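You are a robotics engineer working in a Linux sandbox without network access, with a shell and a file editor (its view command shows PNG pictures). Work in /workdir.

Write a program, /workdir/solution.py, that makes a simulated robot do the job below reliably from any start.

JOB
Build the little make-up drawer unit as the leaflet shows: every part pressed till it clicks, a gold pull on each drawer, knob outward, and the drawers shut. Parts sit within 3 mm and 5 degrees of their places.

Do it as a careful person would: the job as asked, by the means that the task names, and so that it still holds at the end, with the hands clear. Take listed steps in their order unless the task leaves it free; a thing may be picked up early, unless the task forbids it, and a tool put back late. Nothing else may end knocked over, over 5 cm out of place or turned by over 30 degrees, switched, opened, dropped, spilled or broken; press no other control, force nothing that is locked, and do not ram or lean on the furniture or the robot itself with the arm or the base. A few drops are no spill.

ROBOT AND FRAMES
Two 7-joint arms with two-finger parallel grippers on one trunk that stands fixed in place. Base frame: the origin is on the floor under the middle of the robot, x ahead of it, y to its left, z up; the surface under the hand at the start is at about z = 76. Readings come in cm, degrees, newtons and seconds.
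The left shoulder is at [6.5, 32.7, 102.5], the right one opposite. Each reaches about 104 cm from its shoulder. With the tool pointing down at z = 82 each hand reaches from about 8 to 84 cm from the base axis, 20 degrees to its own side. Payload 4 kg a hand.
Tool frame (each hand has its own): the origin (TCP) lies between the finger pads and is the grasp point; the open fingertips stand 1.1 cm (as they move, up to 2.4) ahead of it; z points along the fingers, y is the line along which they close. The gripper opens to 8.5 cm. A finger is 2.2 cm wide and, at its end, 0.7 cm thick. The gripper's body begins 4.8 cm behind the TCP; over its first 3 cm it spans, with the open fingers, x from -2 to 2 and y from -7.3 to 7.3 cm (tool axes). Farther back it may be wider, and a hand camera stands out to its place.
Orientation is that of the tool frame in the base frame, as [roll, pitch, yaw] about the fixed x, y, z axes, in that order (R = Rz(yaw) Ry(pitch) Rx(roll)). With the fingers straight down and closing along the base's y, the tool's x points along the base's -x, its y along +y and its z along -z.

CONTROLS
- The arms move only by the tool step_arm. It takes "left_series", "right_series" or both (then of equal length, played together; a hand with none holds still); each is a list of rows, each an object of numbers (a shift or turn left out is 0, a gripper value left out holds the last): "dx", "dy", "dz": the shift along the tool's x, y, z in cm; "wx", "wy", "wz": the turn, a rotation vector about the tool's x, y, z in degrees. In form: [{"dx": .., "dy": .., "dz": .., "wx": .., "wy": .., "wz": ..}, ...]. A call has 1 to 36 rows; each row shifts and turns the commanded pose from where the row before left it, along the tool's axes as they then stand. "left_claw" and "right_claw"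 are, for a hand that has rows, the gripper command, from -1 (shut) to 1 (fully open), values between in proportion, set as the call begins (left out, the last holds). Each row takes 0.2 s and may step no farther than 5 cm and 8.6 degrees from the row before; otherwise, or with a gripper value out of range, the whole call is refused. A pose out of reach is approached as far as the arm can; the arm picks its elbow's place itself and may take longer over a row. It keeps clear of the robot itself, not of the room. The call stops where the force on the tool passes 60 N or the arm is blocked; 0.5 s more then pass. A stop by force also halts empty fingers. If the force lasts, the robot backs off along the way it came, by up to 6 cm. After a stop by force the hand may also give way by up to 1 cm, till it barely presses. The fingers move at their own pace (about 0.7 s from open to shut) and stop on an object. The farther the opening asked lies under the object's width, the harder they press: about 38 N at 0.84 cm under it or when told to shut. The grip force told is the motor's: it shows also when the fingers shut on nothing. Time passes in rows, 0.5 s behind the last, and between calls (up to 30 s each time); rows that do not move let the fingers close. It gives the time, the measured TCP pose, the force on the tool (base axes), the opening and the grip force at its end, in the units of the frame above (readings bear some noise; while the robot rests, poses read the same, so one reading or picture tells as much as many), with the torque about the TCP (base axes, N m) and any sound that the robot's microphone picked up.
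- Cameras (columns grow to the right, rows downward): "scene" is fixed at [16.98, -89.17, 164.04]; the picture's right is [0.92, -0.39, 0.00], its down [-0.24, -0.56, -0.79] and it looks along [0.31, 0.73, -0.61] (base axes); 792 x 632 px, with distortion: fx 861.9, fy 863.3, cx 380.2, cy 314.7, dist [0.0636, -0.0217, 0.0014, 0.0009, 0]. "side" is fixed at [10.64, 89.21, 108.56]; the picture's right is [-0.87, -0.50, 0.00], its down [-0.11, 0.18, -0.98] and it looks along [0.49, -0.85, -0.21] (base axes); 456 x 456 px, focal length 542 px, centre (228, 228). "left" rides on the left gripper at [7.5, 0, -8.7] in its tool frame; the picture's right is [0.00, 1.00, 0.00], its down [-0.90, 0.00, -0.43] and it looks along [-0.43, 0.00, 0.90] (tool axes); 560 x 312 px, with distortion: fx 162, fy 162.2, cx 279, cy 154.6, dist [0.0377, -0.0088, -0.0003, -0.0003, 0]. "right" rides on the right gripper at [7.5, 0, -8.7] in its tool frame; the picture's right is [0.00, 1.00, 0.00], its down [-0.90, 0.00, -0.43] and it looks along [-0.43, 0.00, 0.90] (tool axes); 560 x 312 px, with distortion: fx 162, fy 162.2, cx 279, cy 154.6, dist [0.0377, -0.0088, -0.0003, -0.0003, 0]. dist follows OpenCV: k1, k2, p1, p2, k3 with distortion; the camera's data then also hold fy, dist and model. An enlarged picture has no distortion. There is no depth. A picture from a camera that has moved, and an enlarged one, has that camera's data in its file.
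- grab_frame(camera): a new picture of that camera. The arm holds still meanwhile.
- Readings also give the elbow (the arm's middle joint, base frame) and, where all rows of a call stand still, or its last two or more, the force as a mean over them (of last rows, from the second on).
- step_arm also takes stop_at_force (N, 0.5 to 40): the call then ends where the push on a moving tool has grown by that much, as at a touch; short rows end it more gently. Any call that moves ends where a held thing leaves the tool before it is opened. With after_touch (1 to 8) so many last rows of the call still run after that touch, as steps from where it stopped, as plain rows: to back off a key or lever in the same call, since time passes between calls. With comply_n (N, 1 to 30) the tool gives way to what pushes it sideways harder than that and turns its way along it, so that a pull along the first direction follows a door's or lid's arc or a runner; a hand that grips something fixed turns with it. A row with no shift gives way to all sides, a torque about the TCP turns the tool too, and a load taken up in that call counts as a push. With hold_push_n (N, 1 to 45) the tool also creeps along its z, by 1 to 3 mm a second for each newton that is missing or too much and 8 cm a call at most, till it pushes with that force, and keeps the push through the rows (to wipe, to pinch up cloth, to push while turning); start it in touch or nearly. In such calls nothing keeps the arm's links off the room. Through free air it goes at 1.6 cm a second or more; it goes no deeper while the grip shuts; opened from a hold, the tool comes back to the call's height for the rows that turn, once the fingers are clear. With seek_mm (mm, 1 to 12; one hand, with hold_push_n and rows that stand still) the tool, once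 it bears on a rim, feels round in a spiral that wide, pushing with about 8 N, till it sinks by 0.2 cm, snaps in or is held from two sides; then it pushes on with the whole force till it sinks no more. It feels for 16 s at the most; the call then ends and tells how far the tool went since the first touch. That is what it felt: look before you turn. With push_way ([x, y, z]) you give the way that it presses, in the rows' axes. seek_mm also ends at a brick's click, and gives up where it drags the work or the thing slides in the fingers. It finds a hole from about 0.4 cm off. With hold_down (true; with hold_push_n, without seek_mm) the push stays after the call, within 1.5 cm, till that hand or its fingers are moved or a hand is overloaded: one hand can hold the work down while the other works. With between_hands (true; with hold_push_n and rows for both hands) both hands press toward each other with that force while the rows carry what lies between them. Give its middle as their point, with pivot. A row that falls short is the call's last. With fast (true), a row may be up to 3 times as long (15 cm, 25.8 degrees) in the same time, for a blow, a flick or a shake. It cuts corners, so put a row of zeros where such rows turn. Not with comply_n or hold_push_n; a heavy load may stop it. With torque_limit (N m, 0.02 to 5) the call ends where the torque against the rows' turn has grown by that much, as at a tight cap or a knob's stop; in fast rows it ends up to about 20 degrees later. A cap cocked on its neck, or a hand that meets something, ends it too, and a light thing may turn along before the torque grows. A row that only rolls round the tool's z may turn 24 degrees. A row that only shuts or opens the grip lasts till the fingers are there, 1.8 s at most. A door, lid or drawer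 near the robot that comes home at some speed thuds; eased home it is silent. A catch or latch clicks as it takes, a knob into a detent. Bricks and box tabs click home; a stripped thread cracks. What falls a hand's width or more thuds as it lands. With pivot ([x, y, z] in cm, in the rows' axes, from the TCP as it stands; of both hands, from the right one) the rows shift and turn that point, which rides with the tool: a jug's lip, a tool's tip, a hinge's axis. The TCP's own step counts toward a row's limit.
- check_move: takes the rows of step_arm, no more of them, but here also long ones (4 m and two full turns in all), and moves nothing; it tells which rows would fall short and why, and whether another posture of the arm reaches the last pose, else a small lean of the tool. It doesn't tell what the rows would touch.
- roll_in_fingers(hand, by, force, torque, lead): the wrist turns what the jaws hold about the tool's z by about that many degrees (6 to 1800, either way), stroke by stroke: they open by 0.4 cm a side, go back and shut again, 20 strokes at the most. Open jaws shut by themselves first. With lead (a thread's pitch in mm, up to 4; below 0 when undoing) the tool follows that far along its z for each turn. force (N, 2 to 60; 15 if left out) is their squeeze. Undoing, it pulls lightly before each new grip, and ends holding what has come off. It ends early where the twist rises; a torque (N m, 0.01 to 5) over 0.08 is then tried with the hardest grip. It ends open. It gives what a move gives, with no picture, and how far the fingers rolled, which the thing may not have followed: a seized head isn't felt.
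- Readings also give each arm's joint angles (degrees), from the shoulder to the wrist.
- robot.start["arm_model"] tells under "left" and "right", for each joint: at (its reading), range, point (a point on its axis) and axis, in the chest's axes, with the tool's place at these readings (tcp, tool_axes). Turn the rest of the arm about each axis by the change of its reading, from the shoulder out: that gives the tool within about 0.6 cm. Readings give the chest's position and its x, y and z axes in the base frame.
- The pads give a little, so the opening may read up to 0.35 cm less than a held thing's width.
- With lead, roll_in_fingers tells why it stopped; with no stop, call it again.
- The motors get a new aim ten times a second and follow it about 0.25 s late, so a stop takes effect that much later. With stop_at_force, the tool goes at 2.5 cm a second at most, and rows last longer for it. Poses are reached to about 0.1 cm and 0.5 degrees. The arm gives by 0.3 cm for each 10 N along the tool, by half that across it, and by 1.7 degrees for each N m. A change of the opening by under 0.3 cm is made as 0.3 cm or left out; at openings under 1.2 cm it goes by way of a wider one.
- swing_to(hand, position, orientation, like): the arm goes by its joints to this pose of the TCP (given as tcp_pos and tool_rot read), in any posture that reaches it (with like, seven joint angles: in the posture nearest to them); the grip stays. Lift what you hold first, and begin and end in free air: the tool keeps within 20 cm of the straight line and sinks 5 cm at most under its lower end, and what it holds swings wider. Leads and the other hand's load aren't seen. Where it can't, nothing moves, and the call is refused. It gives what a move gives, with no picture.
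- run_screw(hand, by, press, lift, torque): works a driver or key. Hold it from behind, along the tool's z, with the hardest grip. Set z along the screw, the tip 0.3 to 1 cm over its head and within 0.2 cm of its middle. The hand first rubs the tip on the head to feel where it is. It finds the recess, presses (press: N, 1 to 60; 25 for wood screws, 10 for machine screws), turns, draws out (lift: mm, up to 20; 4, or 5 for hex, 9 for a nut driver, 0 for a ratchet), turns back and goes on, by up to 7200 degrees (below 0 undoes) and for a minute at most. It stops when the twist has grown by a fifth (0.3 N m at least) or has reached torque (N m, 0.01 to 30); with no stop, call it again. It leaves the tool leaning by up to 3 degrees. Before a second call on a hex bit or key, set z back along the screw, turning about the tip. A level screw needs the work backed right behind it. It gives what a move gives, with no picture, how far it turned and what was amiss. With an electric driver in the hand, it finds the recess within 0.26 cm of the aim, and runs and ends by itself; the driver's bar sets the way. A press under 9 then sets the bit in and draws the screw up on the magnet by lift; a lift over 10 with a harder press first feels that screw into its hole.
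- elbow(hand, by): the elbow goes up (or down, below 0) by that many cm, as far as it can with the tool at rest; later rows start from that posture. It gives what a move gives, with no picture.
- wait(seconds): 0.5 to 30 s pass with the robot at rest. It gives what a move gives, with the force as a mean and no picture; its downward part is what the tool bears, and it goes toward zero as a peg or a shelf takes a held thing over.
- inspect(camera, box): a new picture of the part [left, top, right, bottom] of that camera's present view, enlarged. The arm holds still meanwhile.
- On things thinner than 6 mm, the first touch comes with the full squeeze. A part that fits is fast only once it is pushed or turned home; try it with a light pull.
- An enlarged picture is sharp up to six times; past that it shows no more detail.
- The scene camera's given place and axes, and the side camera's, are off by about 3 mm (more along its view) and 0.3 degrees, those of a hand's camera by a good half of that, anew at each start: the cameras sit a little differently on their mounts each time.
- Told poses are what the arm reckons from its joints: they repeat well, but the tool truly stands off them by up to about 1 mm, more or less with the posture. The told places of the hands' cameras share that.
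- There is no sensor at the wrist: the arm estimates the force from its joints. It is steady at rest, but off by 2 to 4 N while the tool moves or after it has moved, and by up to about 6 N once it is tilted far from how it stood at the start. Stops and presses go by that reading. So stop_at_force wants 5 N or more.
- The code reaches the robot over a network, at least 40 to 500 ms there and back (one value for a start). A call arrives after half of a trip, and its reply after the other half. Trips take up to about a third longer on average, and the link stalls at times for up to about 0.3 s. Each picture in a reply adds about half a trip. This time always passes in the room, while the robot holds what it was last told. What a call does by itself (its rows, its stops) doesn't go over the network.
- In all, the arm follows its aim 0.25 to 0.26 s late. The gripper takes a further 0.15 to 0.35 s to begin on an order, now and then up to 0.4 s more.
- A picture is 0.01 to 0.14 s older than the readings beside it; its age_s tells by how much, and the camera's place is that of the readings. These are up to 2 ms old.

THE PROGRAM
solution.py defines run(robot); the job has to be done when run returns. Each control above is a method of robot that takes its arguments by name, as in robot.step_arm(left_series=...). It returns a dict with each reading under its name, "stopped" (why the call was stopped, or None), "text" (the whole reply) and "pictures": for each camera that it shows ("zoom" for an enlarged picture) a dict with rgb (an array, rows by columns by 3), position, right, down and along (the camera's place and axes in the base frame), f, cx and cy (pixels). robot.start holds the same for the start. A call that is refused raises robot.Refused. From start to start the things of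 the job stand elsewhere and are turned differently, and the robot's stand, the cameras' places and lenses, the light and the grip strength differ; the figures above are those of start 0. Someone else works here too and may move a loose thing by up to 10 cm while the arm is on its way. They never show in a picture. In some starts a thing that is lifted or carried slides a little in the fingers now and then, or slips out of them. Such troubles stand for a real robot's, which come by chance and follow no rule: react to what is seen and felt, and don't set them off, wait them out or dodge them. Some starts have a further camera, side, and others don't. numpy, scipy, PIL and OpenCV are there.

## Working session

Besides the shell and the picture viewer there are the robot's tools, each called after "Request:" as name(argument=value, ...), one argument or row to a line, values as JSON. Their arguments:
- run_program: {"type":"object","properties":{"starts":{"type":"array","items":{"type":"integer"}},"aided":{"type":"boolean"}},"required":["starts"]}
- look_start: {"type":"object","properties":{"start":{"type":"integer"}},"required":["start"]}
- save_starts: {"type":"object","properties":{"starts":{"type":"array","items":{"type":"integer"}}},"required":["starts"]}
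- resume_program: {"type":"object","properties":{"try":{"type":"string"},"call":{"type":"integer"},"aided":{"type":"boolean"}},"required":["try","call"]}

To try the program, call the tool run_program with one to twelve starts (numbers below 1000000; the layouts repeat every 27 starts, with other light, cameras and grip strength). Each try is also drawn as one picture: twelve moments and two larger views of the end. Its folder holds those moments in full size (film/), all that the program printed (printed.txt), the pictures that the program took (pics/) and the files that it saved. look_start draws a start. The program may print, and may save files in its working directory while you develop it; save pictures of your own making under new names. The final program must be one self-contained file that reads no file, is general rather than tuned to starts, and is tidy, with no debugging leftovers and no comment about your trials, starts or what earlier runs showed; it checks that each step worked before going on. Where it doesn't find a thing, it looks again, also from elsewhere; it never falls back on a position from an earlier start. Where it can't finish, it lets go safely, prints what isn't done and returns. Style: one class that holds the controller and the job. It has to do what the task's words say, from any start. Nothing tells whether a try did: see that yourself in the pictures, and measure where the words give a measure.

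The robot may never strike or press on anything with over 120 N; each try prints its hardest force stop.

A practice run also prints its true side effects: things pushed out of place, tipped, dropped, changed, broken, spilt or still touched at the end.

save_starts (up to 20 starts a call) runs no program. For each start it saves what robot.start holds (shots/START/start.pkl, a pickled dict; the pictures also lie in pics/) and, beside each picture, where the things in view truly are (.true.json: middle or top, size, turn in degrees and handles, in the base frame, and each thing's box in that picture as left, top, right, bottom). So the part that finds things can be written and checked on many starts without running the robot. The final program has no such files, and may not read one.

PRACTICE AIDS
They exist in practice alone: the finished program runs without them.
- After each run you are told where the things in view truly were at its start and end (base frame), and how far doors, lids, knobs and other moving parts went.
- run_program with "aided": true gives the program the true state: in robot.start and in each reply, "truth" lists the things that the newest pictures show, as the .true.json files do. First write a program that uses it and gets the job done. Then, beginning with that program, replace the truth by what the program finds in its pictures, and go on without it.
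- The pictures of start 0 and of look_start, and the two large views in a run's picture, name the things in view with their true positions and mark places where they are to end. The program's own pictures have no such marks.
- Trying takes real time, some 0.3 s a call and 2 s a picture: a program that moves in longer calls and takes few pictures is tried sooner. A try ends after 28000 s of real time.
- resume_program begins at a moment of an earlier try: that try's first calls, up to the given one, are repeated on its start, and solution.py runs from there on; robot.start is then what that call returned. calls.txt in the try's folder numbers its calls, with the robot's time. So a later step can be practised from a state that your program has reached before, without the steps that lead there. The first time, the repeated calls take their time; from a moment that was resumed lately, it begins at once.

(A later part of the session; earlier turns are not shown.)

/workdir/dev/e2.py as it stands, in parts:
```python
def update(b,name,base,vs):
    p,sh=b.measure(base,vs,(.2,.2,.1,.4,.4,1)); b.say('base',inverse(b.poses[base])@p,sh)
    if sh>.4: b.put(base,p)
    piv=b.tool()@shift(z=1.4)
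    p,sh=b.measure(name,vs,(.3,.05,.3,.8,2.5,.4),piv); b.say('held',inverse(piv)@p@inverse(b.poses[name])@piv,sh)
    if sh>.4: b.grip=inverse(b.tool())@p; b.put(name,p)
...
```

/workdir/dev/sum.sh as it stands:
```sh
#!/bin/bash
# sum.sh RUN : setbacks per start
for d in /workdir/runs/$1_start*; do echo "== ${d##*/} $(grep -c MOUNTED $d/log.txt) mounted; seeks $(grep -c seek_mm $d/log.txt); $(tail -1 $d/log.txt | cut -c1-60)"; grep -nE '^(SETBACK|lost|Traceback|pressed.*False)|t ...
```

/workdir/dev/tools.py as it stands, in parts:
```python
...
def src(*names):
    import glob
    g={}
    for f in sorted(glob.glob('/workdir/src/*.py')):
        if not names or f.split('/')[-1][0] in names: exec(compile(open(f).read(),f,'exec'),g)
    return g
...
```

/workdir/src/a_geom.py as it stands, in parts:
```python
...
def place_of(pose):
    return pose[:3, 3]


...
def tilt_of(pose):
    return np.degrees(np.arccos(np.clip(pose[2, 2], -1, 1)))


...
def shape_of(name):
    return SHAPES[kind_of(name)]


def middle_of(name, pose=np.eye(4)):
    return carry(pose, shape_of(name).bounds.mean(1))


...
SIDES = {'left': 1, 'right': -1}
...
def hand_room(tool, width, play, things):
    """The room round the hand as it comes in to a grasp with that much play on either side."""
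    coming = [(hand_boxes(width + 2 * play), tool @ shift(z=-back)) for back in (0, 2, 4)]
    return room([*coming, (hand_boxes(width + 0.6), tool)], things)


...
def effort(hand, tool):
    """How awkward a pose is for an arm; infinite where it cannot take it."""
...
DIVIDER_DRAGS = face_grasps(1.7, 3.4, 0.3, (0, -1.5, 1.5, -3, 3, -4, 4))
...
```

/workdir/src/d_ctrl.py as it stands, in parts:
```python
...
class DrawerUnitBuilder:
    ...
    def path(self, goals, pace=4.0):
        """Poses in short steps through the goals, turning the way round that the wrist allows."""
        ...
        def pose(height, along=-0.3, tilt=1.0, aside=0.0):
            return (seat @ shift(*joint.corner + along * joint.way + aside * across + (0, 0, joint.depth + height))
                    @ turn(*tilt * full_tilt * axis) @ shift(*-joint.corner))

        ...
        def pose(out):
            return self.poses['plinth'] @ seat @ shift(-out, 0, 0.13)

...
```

```bash
cd /workdir && sed -n 481,992p src/d_ctrl.py
```

```text
    def survey(self):
        for variant in range(3):
            if 'board' not in self.poses:
                self.find_fixtures(variant)
            if 'board' in self.poses:
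                self.find_parts(variant)
            if not self.missing(*KINDS):
                return
        raise RuntimeError(f'a {kind_of(self.missing(*KINDS)[0])} is not to be found')

    # ------------------------------------------------------------ grasping

    def choose_grasp(self, name, targets, grasps=None):
        """The best way to take a part from where it is to one of the targets, or None."""
        pose = self.poses[name]
        ends = list(itertools.product(targets, (np.eye(4), *SYMMETRIES.get(kind_of(name), ()))))
        top = max(p[2, 3] for p in (pose, *targets)) + 4.5

        def effort_at(hand, part, grasp):
            return sum(effort(hand, shift(z=z - part[2, 3]) @ part @ grasp.pose) for z in (part[2, 3], top)) / 2

        options = []
        for grasp, hand in itertools.product(grasps or GRASPS[kind_of(name)], [self.hand] if self.load else SIDES):
            cost = grasp.cost + effort_at(hand, pose, grasp) + 0.5 * (hand != self.hand)
            for rank, (target, symmetry) in enumerate(ends if cost < np.inf else ()):
                total = cost + effort_at(hand, target @ symmetry, grasp) + 0.02 * rank
                if total < np.inf:
                    options.append(Record(cost=total, hand=hand, grasp=grasp, target=target, symmetry=symmetry))
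        idle = {hand: [(hand_boxes(0) + (-4, 4), self.parks[OTHER_HAND[hand]])] for hand in SIDES}
        everything, others = self.things(), self.things(without=self.family(name))
        best, rooms = None, {}
        for option in sorted(options, key=lambda o: o.cost):
            if best and option.cost > best.cost:
                break
            grasp, key, end = option.grasp, (id(option.grasp), option.hand), option.target @ option.symmetry
            if key not in rooms:
                rooms[key] = [hand_room(pose @ grasp.pose, grasp.width, play, everything + idle[option.hand])
                              for play in (0.9, 0.55)]
            if max(rooms[key]) > 0.05:
                end_room = hand_room(end @ grasp.pose, grasp.width, 0.55,
                                     others + self.bodies(name, end) + idle[option.hand])
                option.play = 0.9 if rooms[key][0] > 0.19 else 0.55
                option.cost += 20 * (max(0, 0.2 - max(rooms[key])) + max(0, 0.2 - end_room)) + 2 * (0.9 - option.play)
                if end_room > 0.05 and (not best or option.cost < best.cost):
                    best = option
        return best

    def approach(self, name, plan):
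        """Brings the hand near to its grasp and measures the part from there. Gives the pose of the grasp."""
        grasp, self.subject, self.width = plan.grasp, name, plan.grasp.width
        self.note('PLAN', name, plan.hand, plan.cost, plan.play, grasp.pose)
        self.use(plan.hand)
        self.travel(self.poses[name] @ grasp.pose @ shift(z=-4.5), grasp.width and grasp.width + 2 * plan.play)
        self.correct(self.root(name), [self.look_at(self.root(name))], (0.3, 0.3, 0.1, 0.7, 0.7, 2))
        return self.poses[name] @ grasp.pose

    def take(self, name, plan):
        grasp = plan.grasp
        tool = self.approach(name, plan)
        self.go(tool @ shift(z=-3), tool @ shift(z=grasp.sink), pace=1.0, stop_at_force=12)
        slip = inverse(self.tool()) @ tool
        self.move(opening=0, rest=5)
        if not -0.2 < self.opening() - grasp.width < 0.3:
            raise RuntimeError(f'the fingers missed the {kind_of(name)}')
        self.grip = shift(slip[0, 3], 0, slip[2, 3]) @ turn(y=rotvec_of(slip)[1]) @ inverse(plan.symmetry @ grasp.pose)
        self.origin = self.poses[name] = self.poses[name] @ inverse(plan.symmetry)
        self.load = name

    def pick(self, name, plan):
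        self.take(name, plan)
        self.go(shift(z=MARGINS[kind_of(name)] + 0.4) @ self.aims[self.hand], pace=1.0)

    def let_go(self):
        self.load = None
        self.move(opening=self.width + 1.1, rest=4)
        self.move(self.aims[self.hand] @ shift(z=-4.5), pace=1.5, rest=2)
        self.resync()

    def set_down(self, target):
        name = self.load
        self.travel(shift(z=MARGINS[kind_of(name)] + 0.8) @ target @ inverse(self.grip))
        pose, share = self.measure_load([self.look_at(name)], doubt=2)
        if share > 0.5:
            self.accept(name, pose, share)
        goal = target @ inverse(self.grip)
        self.move(shift(z=1.5) @ goal, shift(z=0.4) @ goal, shift(z=-0.15) @ goal, pace=0.5, stop_at_force=10)
        self.let_go()
        self.put(name, target)

    def drag_to_edge(self, name):
        """Drags a thin part that lies flat till one end juts out over the board's front edge, where it can be pinched."""
        board, pose = self.poses['board'], self.poses[name]
        x, y, _ = middle_of(name, inverse(board) @ pose)
        heading = wrap(2 * np.degrees(np.arctan2(pose[1, 0], pose[0, 0]))) / 2
        target = board @ shift(-11.2, np.clip(y, -25, 25)) @ turn(z=-heading) @ shift(-x, -y) @ inverse(board) @ pose
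        plan = self.choose_grasp(name, [target], DIVIDER_DRAGS)
        if plan:
            tool = self.approach(name, plan)
            height = board[2, 3] + fingertip(self.width) - 0.1
            tool = shift(*tool[:2, 3], height) @ turn(z=lean_and_heading(tool)[1]) @ DOWN
            self.go(tool @ shift(z=-3), tool, pace=1.0)
            self.move(opening=self.width - 0.1, rest=5)
            self.go(target @ inverse(pose) @ tool, pace=1.0)
            self.let_go()
            self.put(name, target @ inverse(pose) @ self.poses[name])

    def grip_suits(self, target):
        """Whether the held panel can be pressed in at the target: that takes a grip near its upper edge's middle."""
        x, y, z = carry(inverse(self.grip), (0, 0, 1.4))
        return (np.hypot(x, y) < 3.2 and z > shape_of(self.load).bounds[2, 1] - 3
                and effort(self.hand, target @ inverse(self.grip)) < np.inf)

    def plan_meeting(self, target):
        """Where and how the other hand can take the held panel by its upper edge, best so as to reach the target."""
        taker, given = OTHER_HAND[self.hand], inverse(self.grip)
        middle = shift(*middle_of(self.load))
        options = []
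        for grasp, flip in itertools.product(GRASPS[kind_of(self.load)], (np.eye(4), middle @ OVER @ inverse(middle))):
            taken = flip @ grasp.pose
            gap = hand_room(taken, grasp.width, 0.9, [(hand_boxes(self.width + 1.1), given)])
            up, left = -unit(given[:3, 2] + taken[:3, 2]), SIDES[taker] * unit(given[:3, 2] - taken[:3, 2])
            facing = np.eye(4)
            facing[:3, :3] = np.cross(left, up), left, up
            for yaw, symmetry in itertools.product((0, -25, 25), (np.eye(4), HALF_TURN)) if gap > 0.25 else ():
                meeting = MEETING @ turn(z=yaw) @ facing @ inverse(middle)
                cost = (grasp.cost - min(gap, 1.5) + effort(self.hand, meeting @ given) + effort(taker, meeting @ taken)
                        + min(effort(taker, target @ symmetry @ grasp.pose), 50))
                options.append(Record(cost=cost, hand=taker, grasp=grasp, symmetry=symmetry, play=0.9, flip=flip,
                                      giver=meeting @ given))
        return min((option for option in options if option.cost < np.inf), key=lambda o: o.cost, default=None)

    def hand_over(self, target):
        """Passes the held panel to the other hand."""
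        name, plan = self.load, self.plan_meeting(target)
        if not plan:
            raise RuntimeError(f'the {kind_of(name)} cannot be handed over')
        self.grip = self.grip @ plan.flip
        self.travel(plan.giver)
        self.accept(name, *self.measure_load([self.look_at(name)], doubt=3))
        keeper = self.hand, self.width, self.grip
        self.hand, self.load = plan.hand, None
        try:
            self.travel(self.poses[name] @ plan.grasp.pose @ shift(z=-12))
            self.take(name, plan)
            self.origin = self.poses['board'] @ RACKED[name]
            keeper, (self.hand, self.width, _) = (self.hand, self.width, self.grip), keeper
        finally:
            self.let_go()
            self.park()
            (self.hand, self.width, self.grip), self.load = keeper, name

    # ------------------------------------------------------------ making room

    def is_bench(self, name, place):
        """Whether a drawer at this place can be worked on from its front, well away from the board's edges."""
        local = inverse(self.poses['board']) @ place
        x, y, _ = place_of(local @ PULL_SEAT)
        others = self.things(without=(*self.family(name), *self.loose('pull'), 'board', 'table'))
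        return (tilt_of(local) < 2 and abs(yaw_of(local)) < 100 and x > -6.2 and abs(y) < 36
                and room([(KNOB_SPACE, place)], others) > 0)

    def free_places(self, name, spaces):
        """Level places for a part, one in each zone of the board, the roomiest and nearest first.

        A pull is best kept from the front edge and to the left of the unit, where the drawers are."""
        shape, board, is_pull = shape_of(name), self.poses['board'], kind_of(name) == 'pull'
        things = [(shape_of(n).bounds[None], p) for n, p in self.poses.items()
                  if n not in (*self.family(name), 'board', 'table')] + list(spaces)
        zones = {}
        for x, y, yaw in itertools.product(np.arange(-10.5, 11, 1.5), np.arange(-37.5, 38, 1.5),
                                           [0] if is_pull else [0, 90, -90]):
            place = shift(x, y, -shape.bounds[2, 0]) @ turn(z=yaw)
            if (np.abs(carry(place, 0.85 * shape.corners)) < SHAPES['board'].bounds[:, 1] + (-0.5, -0.5, 99)).all():
                gap = room([(shape.bounds[None], board @ place)], things)
                if gap > 0.7:
                    cost = gap_between(board @ place, self.poses[name])[0] / 20 + abs(yaw) / 100 - min(gap, 3 + is_pull)
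                    cost += is_pull * (0.4 * max(0, -4.5 - x) + 0.15 * max(0, 5 - y))
                    zones.setdefault((x // 6, y // (15 if is_pull else 4.5), yaw), []).append((cost, board @ place))
        return [place for _, place in sorted((min(zone, key=first_of) for zone in zones.values()), key=first_of)]

    def benches(self, name, places):
        return [place for place in places if self.is_bench(name, place)][:12]

    def plan_for(self, name, targets, grasps=None, spaces=()):
        """A way to take a part to one of the targets. If there is none, the part or a neighbour is moved first."""
        near = sorted(set(self.loose(*MOVABLE)) - {name},
                      key=lambda n: room(self.bodies(n, self.poses[n]), self.bodies(name, self.poses[name])))
        movers = iter([name, name, *near[:1], name, *near[1:2], name, name])
        lifts = LIFTS.get(kind_of(name))
        while not (plan := self.choose_grasp(name, targets, grasps)
                   or lifts and self.choose_grasp(name, [self.poses[name]], lifts)):
            keep_clear = [*spaces, (shape_of(name).bounds[None] + (-3, 3), self.poses[name])]
            keep_clear += [(shape_of(name).bounds[None], target) for target in targets[:1]]
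            if not any(n in self.loose(*MOVABLE) and self.put_aside(n, keep_clear) for n in movers):
                raise RuntimeError(f'the {kind_of(name)} cannot be taken')
        return plan

    def put_aside(self, name, spaces):
        """Moves a part to a free place outside the spaces, if it can.

        A pull is righted as far as one grasp allows; its top must not point away from the robot for the next grasp."""
        places = self.free_places(name, spaces)
        choices = [self.benches(name, places)] * (kind_of(name) == 'drawer') + [places[:12]]
        if kind_of(name) == 'pull':
            places = [place @ turn(z=yaw) for place in places[:10] for yaw in range(0, 360, 45)]
            choices = [[place @ stance for place in places if (place @ stance)[0, 2] < 0.1]
                       for stance in PULL_STANCES if -135 < tilt_of(stance) - tilt_of(self.poses[name]) < 45]
        held = self.load and [Grasp(inverse(self.grip), self.width, 0.0)]
        plan = next(filter(None, (self.choose_grasp(name, targets, held) for targets in choices)), None)
        if plan:
            if not held:
                self.pick(name, plan)
            self.set_down(plan.target)
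        return bool(plan)

    def clear(self, spaces, without=()):
        """Takes the loose parts out of the spaces."""
        for _ in range(8):
            inside = [n for n in self.loose(*MOVABLE) if n not in without
                      and room(self.bodies(n, self.poses[n]), spaces) < 0]
            if not inside:
                return
            if not any(self.put_aside(name, spaces) for name in inside):
                name = inside[0]
                plan = self.plan_for(name, self.free_places(name, spaces)[:12], spaces=spaces)
                self.pick(name, plan)
                self.set_down(plan.target)
        raise RuntimeError('there is no room beside the plinth')

    def right_fallen(self):
        """Sets the drawers and the tray that lie aslant or on top of something on free places."""
        for name in sorted(self.loose('drawer', 'tray'), key=lambda n: -self.poses[n][2, 3]):
            if tilt_of(self.poses[name]) > 5 or self.poses[name][2, 3] > BOARD_HEIGHT + 0.6:
                self.put_aside(name, [(APRON_SPACE, self.poses['plinth'])])

    # ------------------------------------------------------------ fitting

    def height_over(self, pose):
        """How far the hand stands above where it would be with the held part at pose."""
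        return self.tool()[2, 3] - (pose @ inverse(self.grip))[2, 3]

    def hook_in(self, seat, joint):
        """Dips one corner of the held part into its slot, draws it to the slot's end and lets the rest down."""
        axis = np.cross((0, 0, 1), unit(joint.corner))
        across = np.cross((0, 0, 1), joint.way)
        full_tilt = np.degrees(0.325 / np.linalg.norm(joint.corner))

        def pose(height, along=-0.3, tilt=1.0, aside=0.0):
            return (seat @ shift(*joint.corner + along * joint.way + aside * across + (0, 0, joint.depth + height))
                    @ turn(*tilt * full_tilt * axis) @ shift(*-joint.corner))

        self.creep([pose(height) for height in (1.0, 0.7, 0.45, 0.25)])
        dipped = pose(-0.4)
        self.follow(pose(0.25), dipped)
        for aside in (0.15, 0.3):
            if self.height_over(dipped) > 0.18:
                self.follow(dipped, pose(-0.4, aside=aside), pose(-0.4, aside=-aside), dipped, pace=0.1)
        if self.height_over(dipped) > 0.22:
            return False
        sunk = pose(-joint.depth, 0.1, 0)
        self.follow(dipped, pose(-0.4, 0.1), pose(-0.55, 0.2, 0.4), pose(-0.6, 0.15, 0), sunk, pace=0.15)
        return self.height_over(seat) < 0.5

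    def feel_in(self, seat, joint):
        """Lowers the held part straight into its seat, feeling round for the way in if it meets the rim."""
        self.creep([shift(z=joint.depth + height) @ seat for height in (1.0, 0.7, 0.45, 0.25)])
        calm = self.force()
        self.nudge([0, 0, -0.85], pace=0.3)
        if self.height_over(seat) > joint.depth - 0.3:
            self.move(self.tool(), pace=0.5)
            self.move(rest=10, hold_push_n=15, seek_mm=3, push_way=(-self.tool()[2, :3]).tolist())
            self.aims[self.hand] = shift(z=-max(0, (self.force() - calm)[2]) / STIFFNESS) @ self.tool()
        return self.height_over(seat) < joint.depth - 0.3

    def press(self, limit, calm):
        """Presses straight down, harder and harder, till something clicks; then eases off."""
        for _ in range(3 + limit // 4):
            push = self.force() - calm
            if self.clicked or push[2] > limit:
                break
            self.nudge([*0.03 * push[:2], -0.45])
        self.note('pressed', self.force() - calm, self.clicked)
        self.move(self.tool(), pace=0.5)

    def mount(self, base, seat):
        """Puts the held part, which hovers near its seat in base, into that seat and presses it till it clicks."""
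        name, root = self.load, self.root(base)
        joint, is_tray = JOINTS[kind_of(name)], name == 'tray'
        self.clicked = False

        def over(height):
            return self.poses[base] @ seat @ shift(*(0, 0, joint.depth + height) - 0.6 * joint.way) @ inverse(self.grip)

        for _ in range(5):
            if is_tray:
                self.go(shift(*1.7 * (self.poses[name] - self.tool())[:2, 3]) @ over(3), pace=2.0)
            self.sight(root, doubt=3)
            if effort(self.hand, over(0)) == np.inf:
                raise RuntimeError(f'the {kind_of(name)} has turned in the fingers')
            self.go(*[over(3)] * is_tray, over(1.3), pace=1.0)
            self.sight(root, covered=is_tray)
            calm = self.force()
            entered = (self.feel_in if kind_of(name) == 'pull' else self.hook_in)(self.poses[base] @ seat, joint)
            if entered:
                self.press(joint.force, calm)
            if self.clicked or entered and is_tray:
                break
            seated = self.height_over(self.poses[base] @ seat) < 0.4
            self.go(shift(z=joint.depth + 2) @ self.tool(), pace=1.0)
            self.resync()
            if seated and kind_of(name) == 'pull':
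                self.grip, self.origin, self.poses[name] = (p @ OVER for p in (self.grip, self.origin, self.poses[name]))
                raise RuntimeError('a pull does not click that way up')
        else:
            self.subject = root
            raise RuntimeError(f'the {kind_of(name)} does not go into its seat')
        self.note('MOUNTED', name, inverse(self.poses[base] @ seat) @ self.poses[name])
        self.let_go()
        self.attach(name, base, seat)
        self.correct(root, [self.look_at(root)], (0.25, 0.25, 0.05, 0.2, 0.2, 1.5))

    def fit_part(self, name, base, seat):
        if name in self.fitted:
            return
        if not self.load:
            self.pick(name, self.plan_for(name, [self.poses[base] @ seat]))
        target, kind = self.poses[base] @ seat, kind_of(name)
        for _ in range(3):
            if name in RACKED and not self.grip_suits(target):
                self.hand_over(target)
        over = shift(z=JOINTS[kind].depth + MARGINS[kind] + 0.8) @ target @ inverse(self.grip)
        if name == 'back':
            behind = shift(*0.8 * target[:3, 0]) @ over
            self.travel(shift(*-14.5 * target[:3, 1]) @ behind)
            self.go(behind, pace=2.0)
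        else:
            self.travel(over)
        self.mount(base, seat)

    def fit_back(self):
        if not self.load:
            self.clear([(BACK_SPACE, self.poses['plinth'])])
        self.fit_part('back', 'plinth', BACK_SEAT)

    def fit_divider(self):
        if np.abs(self.outline('divider')[:, 2] - BOARD_HEIGHT - 0.15).max() < 0.6:
            self.drag_to_edge('divider')
        self.fit_part('divider', 'tray', DIVIDER_SEAT)

    def fit_tray(self):
        """Sets the tray on the panels and presses it home in its middle, where it cannot tip."""
        self.fit_part('tray', 'plinth', TRAY_SEAT)
        if not self.clicked:
            tool = self.approach('tray', self.plan_for('tray', [self.poses['tray']], TRAY_POKES))
            self.go(tool, pace=1.5)
            calm = self.force()
            self.nudge([0, 0, -1.0])
            self.press(45, calm)
            self.go(tool, tool @ shift(z=-4.5), pace=1.5)
            self.resync()
        if not self.clicked:
            raise RuntimeError('the tray does not click')

    # ------------------------------------------------------------ the drawers

    def slide_in(self, name, seat):
        """Takes a drawer by its knob and slides it into the unit."""
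        def pose(out):
            return self.poses['plinth'] @ seat @ shift(-out, 0, 0.13)

        plan = self.choose_grasp(name, [pose(0)], KNOB_GRASPS)
        if not plan:
            self.stand_at_apron(name)
        self.pick(name, plan or self.plan_for(name, [pose(0)], KNOB_GRASPS))
        self.travel(self.poses['plinth'] @ DRAWER_SEATS[0] @ shift(-12.5, 0, 0.13) @ inverse(self.grip))
        self.go(pose(12.5) @ inverse(self.grip), pace=2.0)
        for _ in range(4):
            self.sight('plinth', doubt=3)
            self.go(pose(11) @ inverse(self.grip), pace=1.0)
            self.sight('plinth')
            self.creep([pose(out) for out in (10.7, 10.3, 10, 9.7)])
            self.follow(pose(9.7), pose(8.5), pace=0.3)
            self.sight('plinth', doubt=2)
            if (inverse(pose(0)) @ self.poses[name])[0, 3] > -9.0:
                break
            self.nudge(-3 * self.poses['plinth'][:3, 0], pace=1.0)
        else:
            raise RuntimeError('the drawer does not go in')
        self.go(pose(7) @ inverse(self.grip), pose(1.5) @ inverse(self.grip), pace=0.8)
        self.sight('plinth')
        self.creep([pose(out) @ shift(z=-0.08) for out in (0.9, 0.4, -0.1)])
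        self.let_go()
        self.attach(name, 'plinth', seat)

    def stands_out(self, name):
        """How far a drawer stands out of the unit, as both hands see it from beside it."""
        self.park()
        gaps = []
        for hand in SIDES:
            view = self.look_at('plinth', hand=hand)
            seen = self.measure('plinth', [view], (0.3, 0.3, 0.25, 0.2, 0.2, 1))[0]
            pose, share = self.measure(name, [moved(view, self.poses['plinth'] @ inverse(seen))], (0.5, 0, 0, 0, 0, 0))
            gaps.append((share, -(inverse(self.poses[name]) @ pose)[0, 3]))
        self.note('gaps', name, gaps)
        return np.average([gap for _, gap in gaps], weights=[share ** 4 + 1e-6 for share, _ in gaps])

    def shut(self, name):
        """Checks that a drawer is shut, and pushes it with the fingertips if it is not."""
        for _ in range(3):
            if self.stands_out(name) < 0.15:
                return
            tool = self.approach(name, self.plan_for(name, [self.poses[name]], DRAWER_POKES))
            self.go(tool, pace=1.5)
            self.nudge(2.15 * self.poses[name][:3, 0], pace=0.3, rest=2)
            self.go(tool, tool @ shift(z=-3), pace=1.0)
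        raise RuntimeError('a drawer does not shut')

    def stand_at_apron(self, name):
        apron, spaces = level(self.poses['plinth']) @ APRON, [(APRON_SPACE, self.poses['plinth'])]
        self.clear(spaces, without=[name])
        distance, angle = gap_between(self.poses[name], apron)
        if distance > 1 or angle > 6:
            self.pick(name, self.plan_for(name, [apron], spaces=spaces))
            self.set_down(apron)

    def next_drawer(self):
        """Chooses the drawer to fit next, and stands it where it can get its pull if it has none."""
        def rank(name):
            gap = room(self.bodies(name, self.poses[name]), [(APRON_SPACE, self.poses['plinth'])])
            return gap > 0, -len(self.family(name)), not self.is_bench(name, self.poses[name]), gap

        name = min(self.loose('drawer'), key=rank)
        if len(self.family(name)) == 1 and not self.is_bench(name, self.poses[name]):
            places = self.free_places(name, ())
            plan = self.choose_grasp(name, self.benches(name, places))
            if plan:
                self.pick(name, plan)
                self.set_down(plan.target)
            else:
                self.stand_at_apron(name)
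        return name

    def fit_drawer(self, seat):
        """Gives a drawer its pull and slides it in."""
        name = next((n for n, (_, place) in self.fitted.items() if place is seat), None)
        if not name:
            name = self.next_drawer()
            spaces = [(APRON_SPACE, self.poses['plinth']), (KNOB_SPACE, self.poses[name])]
            if len(self.family(name)) == 1:
                pulls = sorted(self.loose('pull'), key=lambda n: room(self.bodies(n, self.poses[n]), spaces))
                pull = next((n for n in pulls if self.choose_grasp(n, [self.poses[name] @ PULL_SEAT])), pulls[0])
                self.clear(spaces, without=[name, pull])
                self.fit_part(pull, name, PULL_SEAT)
            self.clear(spaces, without=[name])
            self.slide_in(name, seat)
        self.shut(name)

    # ------------------------------------------------------------ the whole job

    def recover(self, kinds):
        """After a setback: puts a held part of the given kinds back, backs off, and doubts the part concerned."""
        self.aims[self.hand] = self.tool()
        name = self.load
        if not name:
            self.let_go()
        elif kind_of(name) in kinds:
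            inside = room(self.bodies(name, self.poses[name]), self.things(without=self.family(name))) < 0.5
            if kind_of(name) == 'drawer' and inside:
                self.go(shift((self.poses['plinth'] @ APRON - self.poses[name])[0, 3]) @ self.tool(), pace=1.0)
            if kind_of(name) not in MOVABLE or not self.put_aside(name, [(APRON_SPACE, self.poses['plinth'])]):
                self.set_down(self.origin)
            self.doubt(name)
        if self.subject != self.load and self.subject in self.loose(*MARGINS):
            self.doubt(self.subject)

    def carry_out(self, step, look_first):
        """Tries a step till it has worked. Tells what kept it from working, if it never did."""
        for attempt in range(6):
            try:
                if attempt:
                    self.recover(MOVABLE if attempt < 2 else MARGINS)
                if (attempt or look_first) and not self.load:
                    self.survey()
                    self.right_fallen()
                step()
                return None
            except (RuntimeError, self.robot.Refused) as setback:
                trouble = str(setback)
                self.note('SETBACK', trouble)
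        return trouble

    def build(self):
        steps = [('left side panel', partial(self.fit_part, 'side 1', 'plinth', SIDE_SEATS[0]), True),
                 ('right side panel', partial(self.fit_part, 'side 2', 'plinth', SIDE_SEATS[1]), False),
                 ('back panel', self.fit_back, False),
                 *((f'{storey} drawer', partial(self.fit_drawer, seat), True)
                   for storey, seat in zip(('bottom', 'middle', 'top'), DRAWER_SEATS)),
                 ('top tray', self.fit_tray, True),
                 ('divider', self.fit_divider, False),
                 ('shutting the drawers', lambda: [self.shut(name) for name in DRAWERS], False)]
        self.ready_arms()
        for done, (label, step, look_first) in enumerate(steps):
            self.tag = label
            trouble = self.carry_out(step, look_first)
            if trouble:
                print(f'Stopped: {trouble}. Not done:', ', '.join(step[0] for step in steps[done:]))
                self.recover(MARGINS)
                break
        self.park()

    def note(self, *a):
        pass
```

```bash
cd /workdir && ls runs | tail -30 | tr '\n' ' '; echo; bash dev/sum.sh 017 | head -60; bash dev/sum.sh 019 | head -80
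```

```text
019_start0 019_start1 019_start10 019_start12 019_start13 019_start15 019_start16 019_start24 019_start5 019_start6 019_start8 019_start9 020_start27 020_start28 020_start29 020_start31 020_start32 020_start34 020_start36 020_start37 021_start27 022_start27 023_start29 023_start32 023_start34 023_start37 023_start38 023_start39 023_start40 023_start41 
== 017_start11 8 mounted; seeks 0; DONE 77.05
== 017_start14 8 mounted; seeks 2; DONE 68.52
== 017_start18 8 mounted; seeks 1; DONE 66.96
== 017_start2 8 mounted; seeks 0; DONE 69.54
392:SETBACK the pull is not where it was
== 017_start21 8 mounted; seeks 1; DONE 59.65
== 017_start23 8 mounted; seeks 2; DONE 63.44
== 017_start24 5 mounted; seeks 25; DONE 131.0
178:  #131 r t=269.4 n=5  stopped in row 5 (right hand): the held thing left the tool; the commanded pose is n
179:SETBACK the back slipped out of the fingers
527:  #365 l t=683.4 n=7  stopped in row 7 (left hand): the held thing left the tool; the commanded pose is no
528:SETBACK the drawer slipped out of the fingers
735:SETBACK the pull does not go into its seat
906:SETBACK the pull does not go into its seat
1075:SETBACK the pull does not go into its seat
1240:SETBACK the pull does not go into its seat
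1401:SETBACK the pull does not go into its seat
== 017_start3 8 mounted; seeks 0; DONE 73.85
== 017_start4 8 mounted; seeks 1; DONE 72.11
303:  #217 l t=438.6 n=4  stopped in row 4 (left hand): the held thing left the tool; the commanded pose is no
304:SETBACK the drawer slipped out of the fingers
341:SETBACK the drawer is not where it was
== 017_start7 8 mounted; seeks 1; DONE 85.41
248:SETBACK the fingers missed the pull
578:  #398 l t=785.6 n=36  stopped in row 13 (left hand): the held thing left the tool; the commanded pose is 
579:SETBACK the drawer slipped out of the fingers
702:SETBACK the tray is not where it was
== 019_start0 8 mounted; seeks 0; DONE 91.73
293:SETBACK the drawer is not where it was
602:SETBACK the pull is not where it was
== 019_start1 8 mounted; seeks 0; DONE 70.23
== 019_start10 8 mounted; seeks 2; DONE 72.99
369:SETBACK the drawer is not where it was
== 019_start12 8 mounted; seeks 0; DONE 74.17
639:  #433 l t=850.3 n=6  stopped in row 6 (left hand): the held thing left the tool; the commanded pose is no
640:SETBACK the tray slipped out of the fingers
== 019_start13 8 mounted; seeks 1; DONE 79.49
514:SETBACK the pull is not where it was
== 019_start15 8 mounted; seeks 3; DONE 103.3
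138:  #105 r t=206.6 n=29  stopped in row 6 (right hand): the held thing left the tool; the commanded pose is 
139:SETBACK the side slipped out of the fingers
267:  #194 l t=359.0 n=18  stopped in row 15 (left hand): the held thing left the tool; the commanded pose is 
268:SETBACK the drawer slipped out of the fingers
583:  #406 l t=709.0 n=31  stopped in row 23 (left hand): the held thing left the tool; the commanded pose is 
584:SETBACK the pull slipped out of the fingers
639:pressed [-2.8  1.  17.6] False
642:SETBACK a pull does not click that way up
== 019_start16 8 mounted; seeks 2; DONE 64.93
== 019_start24 6 mounted; seeks 0; DONE 113.82
183:  #133 r t=274.8 n=14  stopped in row 6 (right hand): the held thing left the tool; the commanded pose is 
184:SETBACK the back slipped out of the fingers
337:  #243 r t=501.9 n=36  stopped in row 5 (right hand): the held thing left the tool; the commanded pose is 
338:SETBACK the drawer slipped out of the fingers
644:SETBACK the left hand was stopped on its way (out of reach)
675:SETBACK the left hand was stopped on its way (out of reach)
707:SETBACK the left hand was stopped on its way (out of reach)
738:SETBACK the left hand was stopped on its way (out of reach)
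770:SETBACK the left hand was stopped on its way (out of reach)
801:SETBACK the left hand was stopped on its way (out of reach)
== 019_start5 8 mounted; seeks 1; DONE 66.56
== 019_start6 8 mounted; seeks 1; DONE 72.38
600:  #407 l t=778.3 n=11  stopped in row 6 (left hand): the held thing left the tool; the commanded pose is n
601:SETBACK the drawer slipped out of the fingers
== 019_start8 0 mounted; seeks 0; DONE 87.27
94:  #78 r t=172.4 n=36  stopped in row 5 (right hand): the held thing left the tool; the commanded pose is no
95:SETBACK the side slipped out of the fingers
145:SETBACK a side is not to be found
196:SETBACK a side is not to be found
248:SETBACK a side is not to be found
299:SETBACK a side is not to be found
349:SETBACK a side is not to be found
== 019_start9 8 mounted; seeks 1; DONE 66.12
```

```bash
cd /workdir && d=$(ls -d runs/023_start39*); grep -nE '^(SETBACK|lost|examined|measure plinth|PLAN|MOUNTED)' $d/log.txt | cut -c1-150 | tail -50
```

```text
67:examined tray [ 55.6  -15.8   76.73   0.     0.    -6.  ] [ 55.5  -15.78  76.84   0.4   -0.44  -5.23] 0.7499227
73:examined pull 3 [58.6  36.4  77.53  0.    0.    0.  ] [  58.55   36.33   77.67    2.     -4.91 -116.35] 0.6665751
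78:examined pull 2 [49.6  38.4  77.53  0.    0.    0.  ] [49.37 38.3  77.59 -3.1  -1.51 70.13] 0.71361786
83:examined pull 1 [46.8  29.2  77.53  0.    0.    0.  ] [ 47.04  29.06  77.06  73.99 -63.06 -61.08] 0.5841932
84:PLAN side 1 right 1.91 0.9 [  -2.19   -0.     12.4  -173.87    0.    -46.59]
96:measure plinth 2 [0.25 0.14 0.02 0.01 0.04 0.4 ] 0.74251974
98:measure plinth 1 [-0.12 -0.28  0.26  0.05 -0.15 -0.15] 0.9392255
104:measure plinth 2 [-0.02  0.02  0.01  0.02  0.08 -0.02] 0.6980653
106:measure plinth 1 [-0.1  -0.3   0.26  0.03 -0.16 -0.17] 0.93322116
127:MOUNTED side 1 [-0.    0.08 -0.03  0.17 -0.69  0.06]
131:measure plinth 1 [-0.12  0.13  0.    0.3  -0.09  0.63] 0.82769984
133:PLAN side 2 right 0.42 0.9 [  -0.36   -0.     12.54 -178.46    0.    -23.49]
143:SETBACK induced slip
155:measure plinth 4 [-0.49 -0.01  0.27  0.12  0.06 -0.66] 0.5123686
160:examined side 2 [ 52.6   -0.57  76.85 -69.99   1.53   0.9 ] [ 52.64  -0.85  77.   -75.25  -1.03  -1.08] 0.68435615
161:PLAN side 2 left 2.13 0.9 [  0.    -2.81   6.12 -90.    -0.     0.  ]
169:SETBACK the side slipped out of the fingers
181:measure plinth 4 [ 0.37  0.04  0.07  0.1  -0.06  1.19] 0.4851788
186:examined side 2 [ 57.84 -27.61  71.67 -84.6  -27.19  10.8 ] [ 55.82 -27.83  70.77 -80.01 -18.21   2.63] 0.22798131
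191:examined side 2 [ 67.76 -27.97  76.73  -0.    -0.     0.25] [ 68.92 -27.86  76.91   2.49  -5.92   1.19] 0.3071626
201:measure plinth 4 [ 0.06  0.01 -0.01 -0.07  0.02 -0.68] 0.55081534
207:examined side 2 [ 67.76 -27.97  76.73  -0.    -0.     0.25] [ 68.52 -27.4   76.1    7.24  -0.01  -0.02] 0.29465294
217:measure plinth 4 [-0.04 -0.1   0.13  0.2   0.04  0.74] 0.4337462
223:examined side 2 [  58.49  -32.63   69.68    8.05  -78.37 -133.11] [  58.55  -32.53   68.32    4.85  -74.49 -135.75] 0.06251086
228:examined side 2 [ 67.76 -27.97  76.73  -0.    -0.     0.25] [ 68.51 -28.39  76.72  -3.14  -6.32  -0.7 ] 0.33434263
229:SETBACK a side is not to be found
241:measure plinth 4 [ 0.02  0.11 -0.08  0.05 -0.02 -0.18] 0.46839312
247:examined side 2 [  59.6   -25.62   67.87   69.78   -5.22 -144.31] [  58.94  -25.34   68.43   68.54   -4.55 -148.09] 0.18816064
252:examined side 2 [ 67.76 -27.97  76.73  -0.    -0.     0.25] [ 68.93 -27.84  76.87   2.59  -5.94   1.08] 0.31996438
262:measure plinth 4 [-0.01  0.02 -0.   -0.12  0.06 -0.67] 0.52577114
268:examined side 2 [ 67.76 -27.97  76.73  -0.    -0.     0.25] [ 69.89 -27.18  76.49  10.82 -13.22  -0.98] 0.2841032
278:measure plinth 4 [-0.03 -0.11  0.09  0.21 -0.    0.81] 0.47257844
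284:examined side 2 [ 54.66 -34.61  68.7  -58.05  14.76  21.58] [ 54.18 -35.5   70.08 -65.82  23.07  21.05] 0.077977225
289:examined side 2 [ 67.76 -27.97  76.73  -0.    -0.     0.25] [ 69.43 -27.5   77.31   3.39  -9.42   0.07] 0.3010955
290:SETBACK a side is not to be found
302:measure plinth 4 [ 0.04  0.1  -0.1   0.   -0.03 -0.16] 0.48213556
308:examined side 2 [ 54.34 -30.81  68.27 -52.61  46.28  23.39] [ 54.65 -30.46  68.41 -59.67  46.24  17.67] 0.1858249
313:examined side 2 [ 67.76 -27.97  76.73  -0.    -0.     0.25] [ 69.08 -27.41  76.14   6.77  -6.56  -0.14] 0.32844374
323:measure plinth 4 [ 0.02  0.01 -0.03 -0.17  0.04 -0.49] 0.53582436
329:examined side 2 [ 67.76 -27.97  76.73  -0.    -0.     0.25] [ 69.47 -28.61  76.64 -10.27 -12.48   0.88] 0.343137
339:measure plinth 4 [-0.01 -0.09  0.09  0.16 -0.01  0.49] 0.45774856
346:examined side 2 [  59.55  -25.81   66.9    81.46   -2.73 -143.89] [  59.2   -26.25   66.52   84.01  -10.66 -146.47] 0.15173721
351:examined side 2 [ 67.76 -27.97  76.73  -0.    -0.     0.25] [ 69.4  -27.51  77.38   3.3   -9.52   0.17] 0.3120293
352:SETBACK a side is not to be found
364:measure plinth 4 [-0.02  0.06 -0.06 -0.   -0.04 -0.07] 0.4862777
370:examined side 2 [ 67.76 -27.97  76.73  -0.    -0.     0.25] [ 68.78 -28.71  76.23 -10.35  -3.69   0.1 ] 0.2686512
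380:measure plinth 4 [ 0.03  0.03 -0.02 -0.15  0.05 -0.45] 0.50545514
386:examined side 2 [ 67.76 -27.97  76.73  -0.    -0.     0.25] [ 68.47 -27.4   76.11   7.    -1.06   0.11] 0.30477336
396:measure plinth 4 [-0.29 -0.09  0.02  0.1   0.04 -0.37] 0.40021777
397:SETBACK the plinth is not where it was
```

```bash
cd /workdir && cat dev/e9.py dev/drop.py dev/e8.py dev/tools.py | head -130; grep -c 'lost plinth' runs/0{17,19,20,23}_*/log.txt | grep -v ':0'; d=$(ls -d runs/023_start29*); grep -nE '^(SETBACK|lost|examined|PLAN|MOUNTED)|view' $d/log.txt | cut -c1-150 | tail -30 | head -12
```

```text
def restore(b,f):
    v=_pk.load(open(f,'rb')); b.poses=dict(v['poses']); b.hand=v['worker']; board=b.poses['board']
    b.parks={hand: board @ shift(-24, 38 * side, 29) @ turn(x=-20 * side) @ turn(z=70 * side - 180) @ DOWN for hand, side in SIDES.items()}
    b.mounts={l.split()[1]:np.array(l.split('[')[1].split(']')[0].split(),float) for l in open(f.rsplit('/',1)[0]+'/log.txt') if l.startswith('cal ')}
    b.lenses=_pk.load(open('/workdir/shots/0/start.pkl','rb'))['pictures']
def main(b):
    restore(b,'/workdir/runs/020_start27/v054.pkl')
    def flat():
        p=b.poses['divider']; c=middle_of('divider',p); x=unit(p[:3,0]*(1,1,0)); y=np.array([0,0,np.sign(p[2,1])]); q=np.eye(4); q[:3,:3]=np.array([x,y,np.cross(x,y)]).T
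        b.poses['divider']=shift(c[0],c[1],77.05)@q@shift(z=-1.7)
    for rep in range(3):
      for off,play,dz,op in [(3,.9,-.15,3.25),(3,.9,0.03,3.25),(3,.4,0.03,3.25),(0,.9,-.15,3.25),(0,.4,0.03,3.25),(3,.4,-.4,3.25),(3,.4,-.15,3.33),(3,.4,.03,0)]:
        flat(); G=[g for g in face_grasps(1.7,3.4,0.15,(off,))]
        plan=b.choose_grasp('divider',[b.poses['divider']],G); plan.play=play
        try: b.approach('divider',plan)
        except RuntimeError:
            b.doubt('divider'); b.survey(); continue
        flat(); tool=b.poses['divider']@plan.grasp.pose
        goal=shift(z=-0.3+dz)@tool
        b.go(tool@shift(z=-3),goal,pace=.7,rest=3); z0=b.tool()[2,3]; f0=b.force()[2]
        b.move(opening=op,rest=5); z1=b.tool()[2,3]; w1=b.opening(); f1=b.force()[2]; r=b.readings['left_tool_rot']
        b.move(shift(z=.6)@tool,pace=.3,rest=2); w2=b.opening(); b.move(opening=0,rest=5)
        b.say('RES',off,play,dz,op,'| z',round(goal[2,3],2),z0,z1,'F',f0,f1,'w',w1,w2,b.opening(),r[:2])
        b.move(shift(z=-.2*(b.opening()>3))@tool,pace=.5); b.let_go()
class Dev2(Dev):
    def __init__(s,robot):
        robot.start['pictures']=_pk.load(open('/workdir/shots/0/start.pkl','rb'))['pictures']; super(Dev2,s).__init__(robot)
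Dev=Dev2

class Dropper(Dev):
    drops={}
    def go(s,*goals,**o):
        k=s.load and kind_of(s.load); key=s.load if s.load in s.drops else k
        if key in s.drops and o.get('pace')==2.0 and len(goals)>2:
            poses=s.path(goals,2.0); n=max(3,min(len(poses)-2,int(s.drops.pop(key)*len(poses))))
            s.move(*poses[1:n],pace=2.01,rest=0); s.say('DROP',s.load,s.poses[s.load])
            name=s.load; s.load=None
            s.move(*poses[n:n+4],pace=2.01,opening=s.width+1.0,rest=1)
            s.put(name,s.tool()@s.grip); s.subject=name
            raise RuntimeError('induced slip')
        return super().go(*goals,**o)
Dev=Dropper
def main(b):
    rng=np.random.default_rng(int(abs(b.readings['right_tcp_pos'][0]*1000+b.readings['left_tcp_pos'][1]*100+b.robot.start['pictures']['left']['f']*1e3)))
    b.tag='cal'; b.ready_arms(); b.tag='survey'; b.survey()
    which=rng.choice(2)
    b.drops={('side 1','side 2')[which]:rng.uniform(.1,.9),'divider':rng.uniform(.2,.9),'tray':rng.uniform(.2,.9)}
    for n,step in [('side 1',partial(b.fit_part,'side 1','plinth',SIDE_SEATS[0])),('side 2',partial(b.fit_part,'side 2','plinth',SIDE_SEATS[1])),('back',b.fit_back),('tray',b.fit_tray),('divider',b.fit_divider)]:
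        b.tag=n; t=b.carry_out(step,False); b.say('RESULT',n,t)
        if t: b.recover(MARGINS); break
    b.park(); b.say('DONE')
import sys; sys.path.insert(0,'/workdir/dev')
from base import *
def load(f): return pickle.load(open(f,'rb'))
def rectify(p, o, ux, uy, ext, res=0.015, grid=1.0):
    """plane image: columns along ux, rows along uy; ext=(u0,u1,v0,v1)"""
    u = np.arange(ext[0],ext[1],res); v = np.arange(ext[2],ext[3],res)
    U,V = np.meshgrid(u,v)
    X = np.array(o,float)+U[...,None]*np.array(ux,float)+V[...,None]*np.array(uy,float)
    q = project(p, X.reshape(-1,3)).reshape(*U.shape,2).astype(np.float32)
    im = cv2.remap(p['rgb'], q[...,0], q[...,1], cv2.INTER_CUBIC)
    return im,u,v
def gridded(im,u,v,grid=1.0):
    im=im.copy()
    for g in np.arange(np.ceil(u[0]/grid)*grid,u[-1],grid):
        i=int(round((g-u[0])/(u[1]-u[0]))); im[::6,i]=(0,255,255); cv2.putText(im,'%g'%g,(i+2,12),0,0.4,(255,255,0))
    for g in np.arange(np.ceil(v[0]/grid)*grid,v[-1],grid):
        i=int(round((g-v[0])/(v[1]-v[0]))); im[i,::6]=(0,255,255); cv2.putText(im,'%g'%g,(2,i-2),0,0.4,(255,255,0))
    return im
def edges(prof,u,thr=1.5):
    from scipy.ndimage import gaussian_filter1d
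    g=np.linalg.norm(gaussian_filter1d(prof.astype(float),1.2,axis=0,order=1),axis=-1)
    return [(round(float(u[i]),3),round(float(g[i]),1)) for i in range(1,len(g)-1) if g[i]>thr and g[i]>=g[i-1] and g[i]>g[i+1]]
def save(f,im): cv2.imwrite(f,im[...,::-1])

def src(*names):
    import glob
    g={}
    for f in sorted(glob.glob('/workdir/src/*.py')):
        if not names or f.split('/')[-1][0] in names: exec(compile(open(f).read(),f,'exec'),g)
    return g
def draw(g,view,items,k=2,im=None):
    im=cv2.resize(view.rgb,None,fx=k,fy=k,interpolation=cv2.INTER_CUBIC) if im is None else im
    for shape,pose,col in items:
        _,px,_=g['seen_edges'](view,shape,pose)
        for u in px: cv2.circle(im,tuple(int(v) for v in np.round(((u+.5)*k-.5)*8)),6,col,-1,cv2.LINE_AA,3)
    return im
def views(d,tag=None,g=None):
    import glob,types
    out=[]
    for f in sorted(glob.glob(d+'/v[0-9]*.pkl')):
        v=load(f)
        if tag and not v['tag'].startswith(tag): continue
        if g is not None:
            w=g['view_of'](dict(rgb=v['rgb'],position=v['eye'],right=v['axes'][0],down=v['axes'][1],along=v['axes'][2],f=v['f'],cx=v['centre'][0],cy=v['centre'][1]))
            v={**vars(w),**v}
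        v=types.SimpleNamespace(**v); v.file=f; out.append(v)
    return out
def sheet(ims,n,f='/workdir/view/a.png'):
    H=max(i.shape[0] for i in ims); W=max(i.shape[1] for i in ims)
    ims=[np.pad(i,((0,H-i.shape[0]),(0,W-i.shape[1]),(0,0))) for i in ims]
    ims+= [ims[0]*0]*(-len(ims)%n)
    save(f,np.vstack([np.hstack(ims[i:i+n]) for i in range(0,len(ims),n)]))
def things(s):
    import json,glob
    th={}
    for f in sorted(glob.glob(f'/workdir/shots/{s%27}/pics/*.true.json')):
        for t in json.load(open(f))['things']: th[(t['name'],tuple(t['centre']))]=t
    return list(th.values())
611:  #456 view 157 l divider
617:  #461 view 158 l divider
622:SETBACK the divider cannot be taken
626:  #468 view 159 l divider
628:  #470 view 160 l divider
631:  #473 view 161 r divider
633:  #475 view 162 r divider
637:  #478 view 163 l divider
639:  #480 view 164 l divider
640:examined drawer 3 [ 60.6   11.    76.78   0.     0.   -90.  ] [60.67 10.94 76.71 -0.05 -0.13 90.36] 0.6357014
642:PLAN pull 2 left 0.8 0.9 [   0.      0.55    2.06  119.27 -119.27   15.7 ]
644:  #482 view 165 l divider
```

```bash
cd /workdir && cat > /tmp/q.py <<'EOF'
import sys; sys.path.insert(0,'/workdir/dev')
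from tools import *
g=src(); globals().update({k:v for k,v in g.items() if not k.startswith('__') and k not in('load',)})
np.set_printoptions(precision=2,suppress=True)
import glob
for st in (29,41):
    fs=sorted(glob.glob(f'runs/023_start{st}/v*.pkl'))
    v=[v for v in map(load,fs) if 'divider' in v['poses'] and abs(v['poses']['divider'][2,3]-77)<0.6 and tilt_of(v['poses']['divider'])>60][0]
    P=v['poses']; pose=P['divider']; board=P['board']; print(st,'div',middle_of('divider',pose),pose[:3,0],'plinth',place_of(P['plinth']),'board',place_of(board))
    things=[(shape_of(n).boxes,p) for n,p in P.items()]
    for gr in DIVIDER_DRAGS:
        t=pose@gr.pose
        if t[2,2]>-.5: continue
        print(place_of(t),[round(effort(h,t),1) for h in SIDES],[(n,round(hand_room(t,gr.width,0.55,[(shape_of(n).boxes,p)]),2)) for n,p in P.items() if hand_room(t,gr.width,0.55,[(shape_of(n).boxes,p)])<0.1])
EOF
python3 /tmp/q.py
```

```text
29 div [ 67.83 -17.23  77.03] [-0.99  0.15 -0.  ] plinth [72.78 -6.9  76.92] board [66.69 -7.04 76.78]
[ 67.83 -17.2   79.62] [inf, np.float64(0.0)] [('plinth', np.float64(-0.42)), ('side 2', np.float64(-2.69)), ('tray', np.float64(-2.99))]
[ 67.83 -17.2   79.62] [inf, np.float64(1.9)] [('plinth', np.float64(-0.42)), ('side 2', np.float64(-2.69)), ('tray', np.float64(-2.99))]
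[ 69.31 -17.42  79.63] [inf, np.float64(0.0)] [('plinth', np.float64(-0.25)), ('side 2', np.float64(-2.79)), ('tray', np.float64(-3.62))]
[ 69.31 -17.42  79.63] [inf, np.float64(2.1)] [('plinth', np.float64(-0.25)), ('side 2', np.float64(-2.79)), ('tray', np.float64(-3.62))]
[ 66.35 -16.98  79.62] [inf, np.float64(0.0)] [('plinth', np.float64(-0.31)), ('side 2', np.float64(-1.19)), ('tray', np.float64(-2.09))]
[ 66.35 -16.98  79.62] [inf, np.float64(1.7)] [('plinth', np.float64(-0.31)), ('side 2', np.float64(-1.19)), ('tray', np.float64(-2.09))]
[ 70.8  -17.65  79.63] [inf, np.float64(0.3)] [('plinth', np.float64(0.01)), ('side 2', np.float64(-2.53)), ('tray', np.float64(-3.56))]
[ 70.8  -17.65  79.63] [inf, np.float64(2.6)] [('plinth', np.float64(0.01)), ('side 2', np.float64(-2.53)), ('tray', np.float64(-3.56))]
[ 64.86 -16.75  79.62] [inf, np.float64(0.0)] [('side 2', np.float64(0.01)), ('tray', np.float64(-1.09))]
[ 64.86 -16.75  79.62] [inf, np.float64(1.6)] [('side 2', np.float64(0.01)), ('tray', np.float64(-1.09))]
[ 71.79 -17.79  79.63] [inf, np.float64(0.6)] [('side 2', np.float64(-2.35)), ('tray', np.float64(-3.38))]
[ 71.79 -17.79  79.63] [inf, np.float64(3.0)] [('side 2', np.float64(-2.35)), ('tray', np.float64(-3.38))]
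[ 63.88 -16.61  79.61] [inf, np.float64(0.0)] [('side 2', np.float64(0.01)), ('tray', np.float64(-0.9))]
[ 63.88 -16.61  79.61] [inf, np.float64(1.5)] [('side 2', np.float64(0.01)), ('tray', np.float64(-0.9))]
41 div [ 63.25 -21.22  76.94] [1.   0.01 0.  ] plinth [ 67.97 -11.86  76.74] board [ 61.64 -11.92  76.69]
[ 63.24 -21.21  79.53] [inf, inf] [('side 2', np.float64(-2.36)), ('plinth', np.float64(-0.6)), ('tray', np.float64(-2.86))]
[ 63.24 -21.21  79.53] [inf, np.float64(0.0)] [('side 2', np.float64(-2.36)), ('plinth', np.float64(-0.6)), ('tray', np.float64(-2.86))]
[ 61.74 -21.22  79.53] [inf, inf] [('side 2', np.float64(-0.86)), ('plinth', np.float64(-0.47)), ('tray', np.float64(-1.72))]
[ 61.74 -21.22  79.53] [inf, np.float64(0.0)] [('side 2', np.float64(-0.86)), ('plinth', np.float64(-0.47)), ('tray', np.float64(-1.72))]
[ 64.74 -21.2   79.54] [inf, inf] [('side 2', np.float64(-3.58)), ('plinth', np.float64(-0.62)), ('tray', np.float64(-3.48))]
[ 64.74 -21.2   79.54] [inf, np.float64(0.0)] [('side 2', np.float64(-3.58)), ('plinth', np.float64(-0.62)), ('tray', np.float64(-3.48))]
[ 60.24 -21.23  79.52] [inf, np.float64(2.5)] [('side 2', np.float64(0.01)), ('tray', np.float64(-1.66))]
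[ 60.24 -21.23  79.52] [inf, np.float64(0.0)] [('side 2', np.float64(0.01)), ('tray', np.float64(-1.66))]
[ 66.24 -21.19  79.54] [inf, inf] [('side 2', np.float64(-3.59)), ('plinth', np.float64(-0.63)), ('tray', np.float64(-3.48))]
[ 66.24 -21.19  79.54] [inf, np.float64(0.0)] [('side 2', np.float64(-3.59)), ('plinth', np.float64(-0.63)), ('tray', np.float64(-3.48))]
[ 59.24 -21.24  79.51] [inf, np.float64(2.4)] [('side 2', np.float64(0.01)), ('tray', np.float64(-0.66))]
[ 59.24 -21.24  79.51] [inf, np.float64(0.0)] [('side 2', np.float64(0.01)), ('tray', np.float64(-0.66))]
[ 67.24 -21.19  79.55] [inf, inf] [('side 2', np.float64(-3.6)), ('plinth', np.float64(-0.63)), ('tray', np.float64(-3.48))]
[ 67.24 -21.19  79.55] [inf, np.float64(0.0)] [('side 2', np.float64(-3.6)), ('plinth', np.float64(-0.63)), ('tray', np.float64(-3.48))]
```

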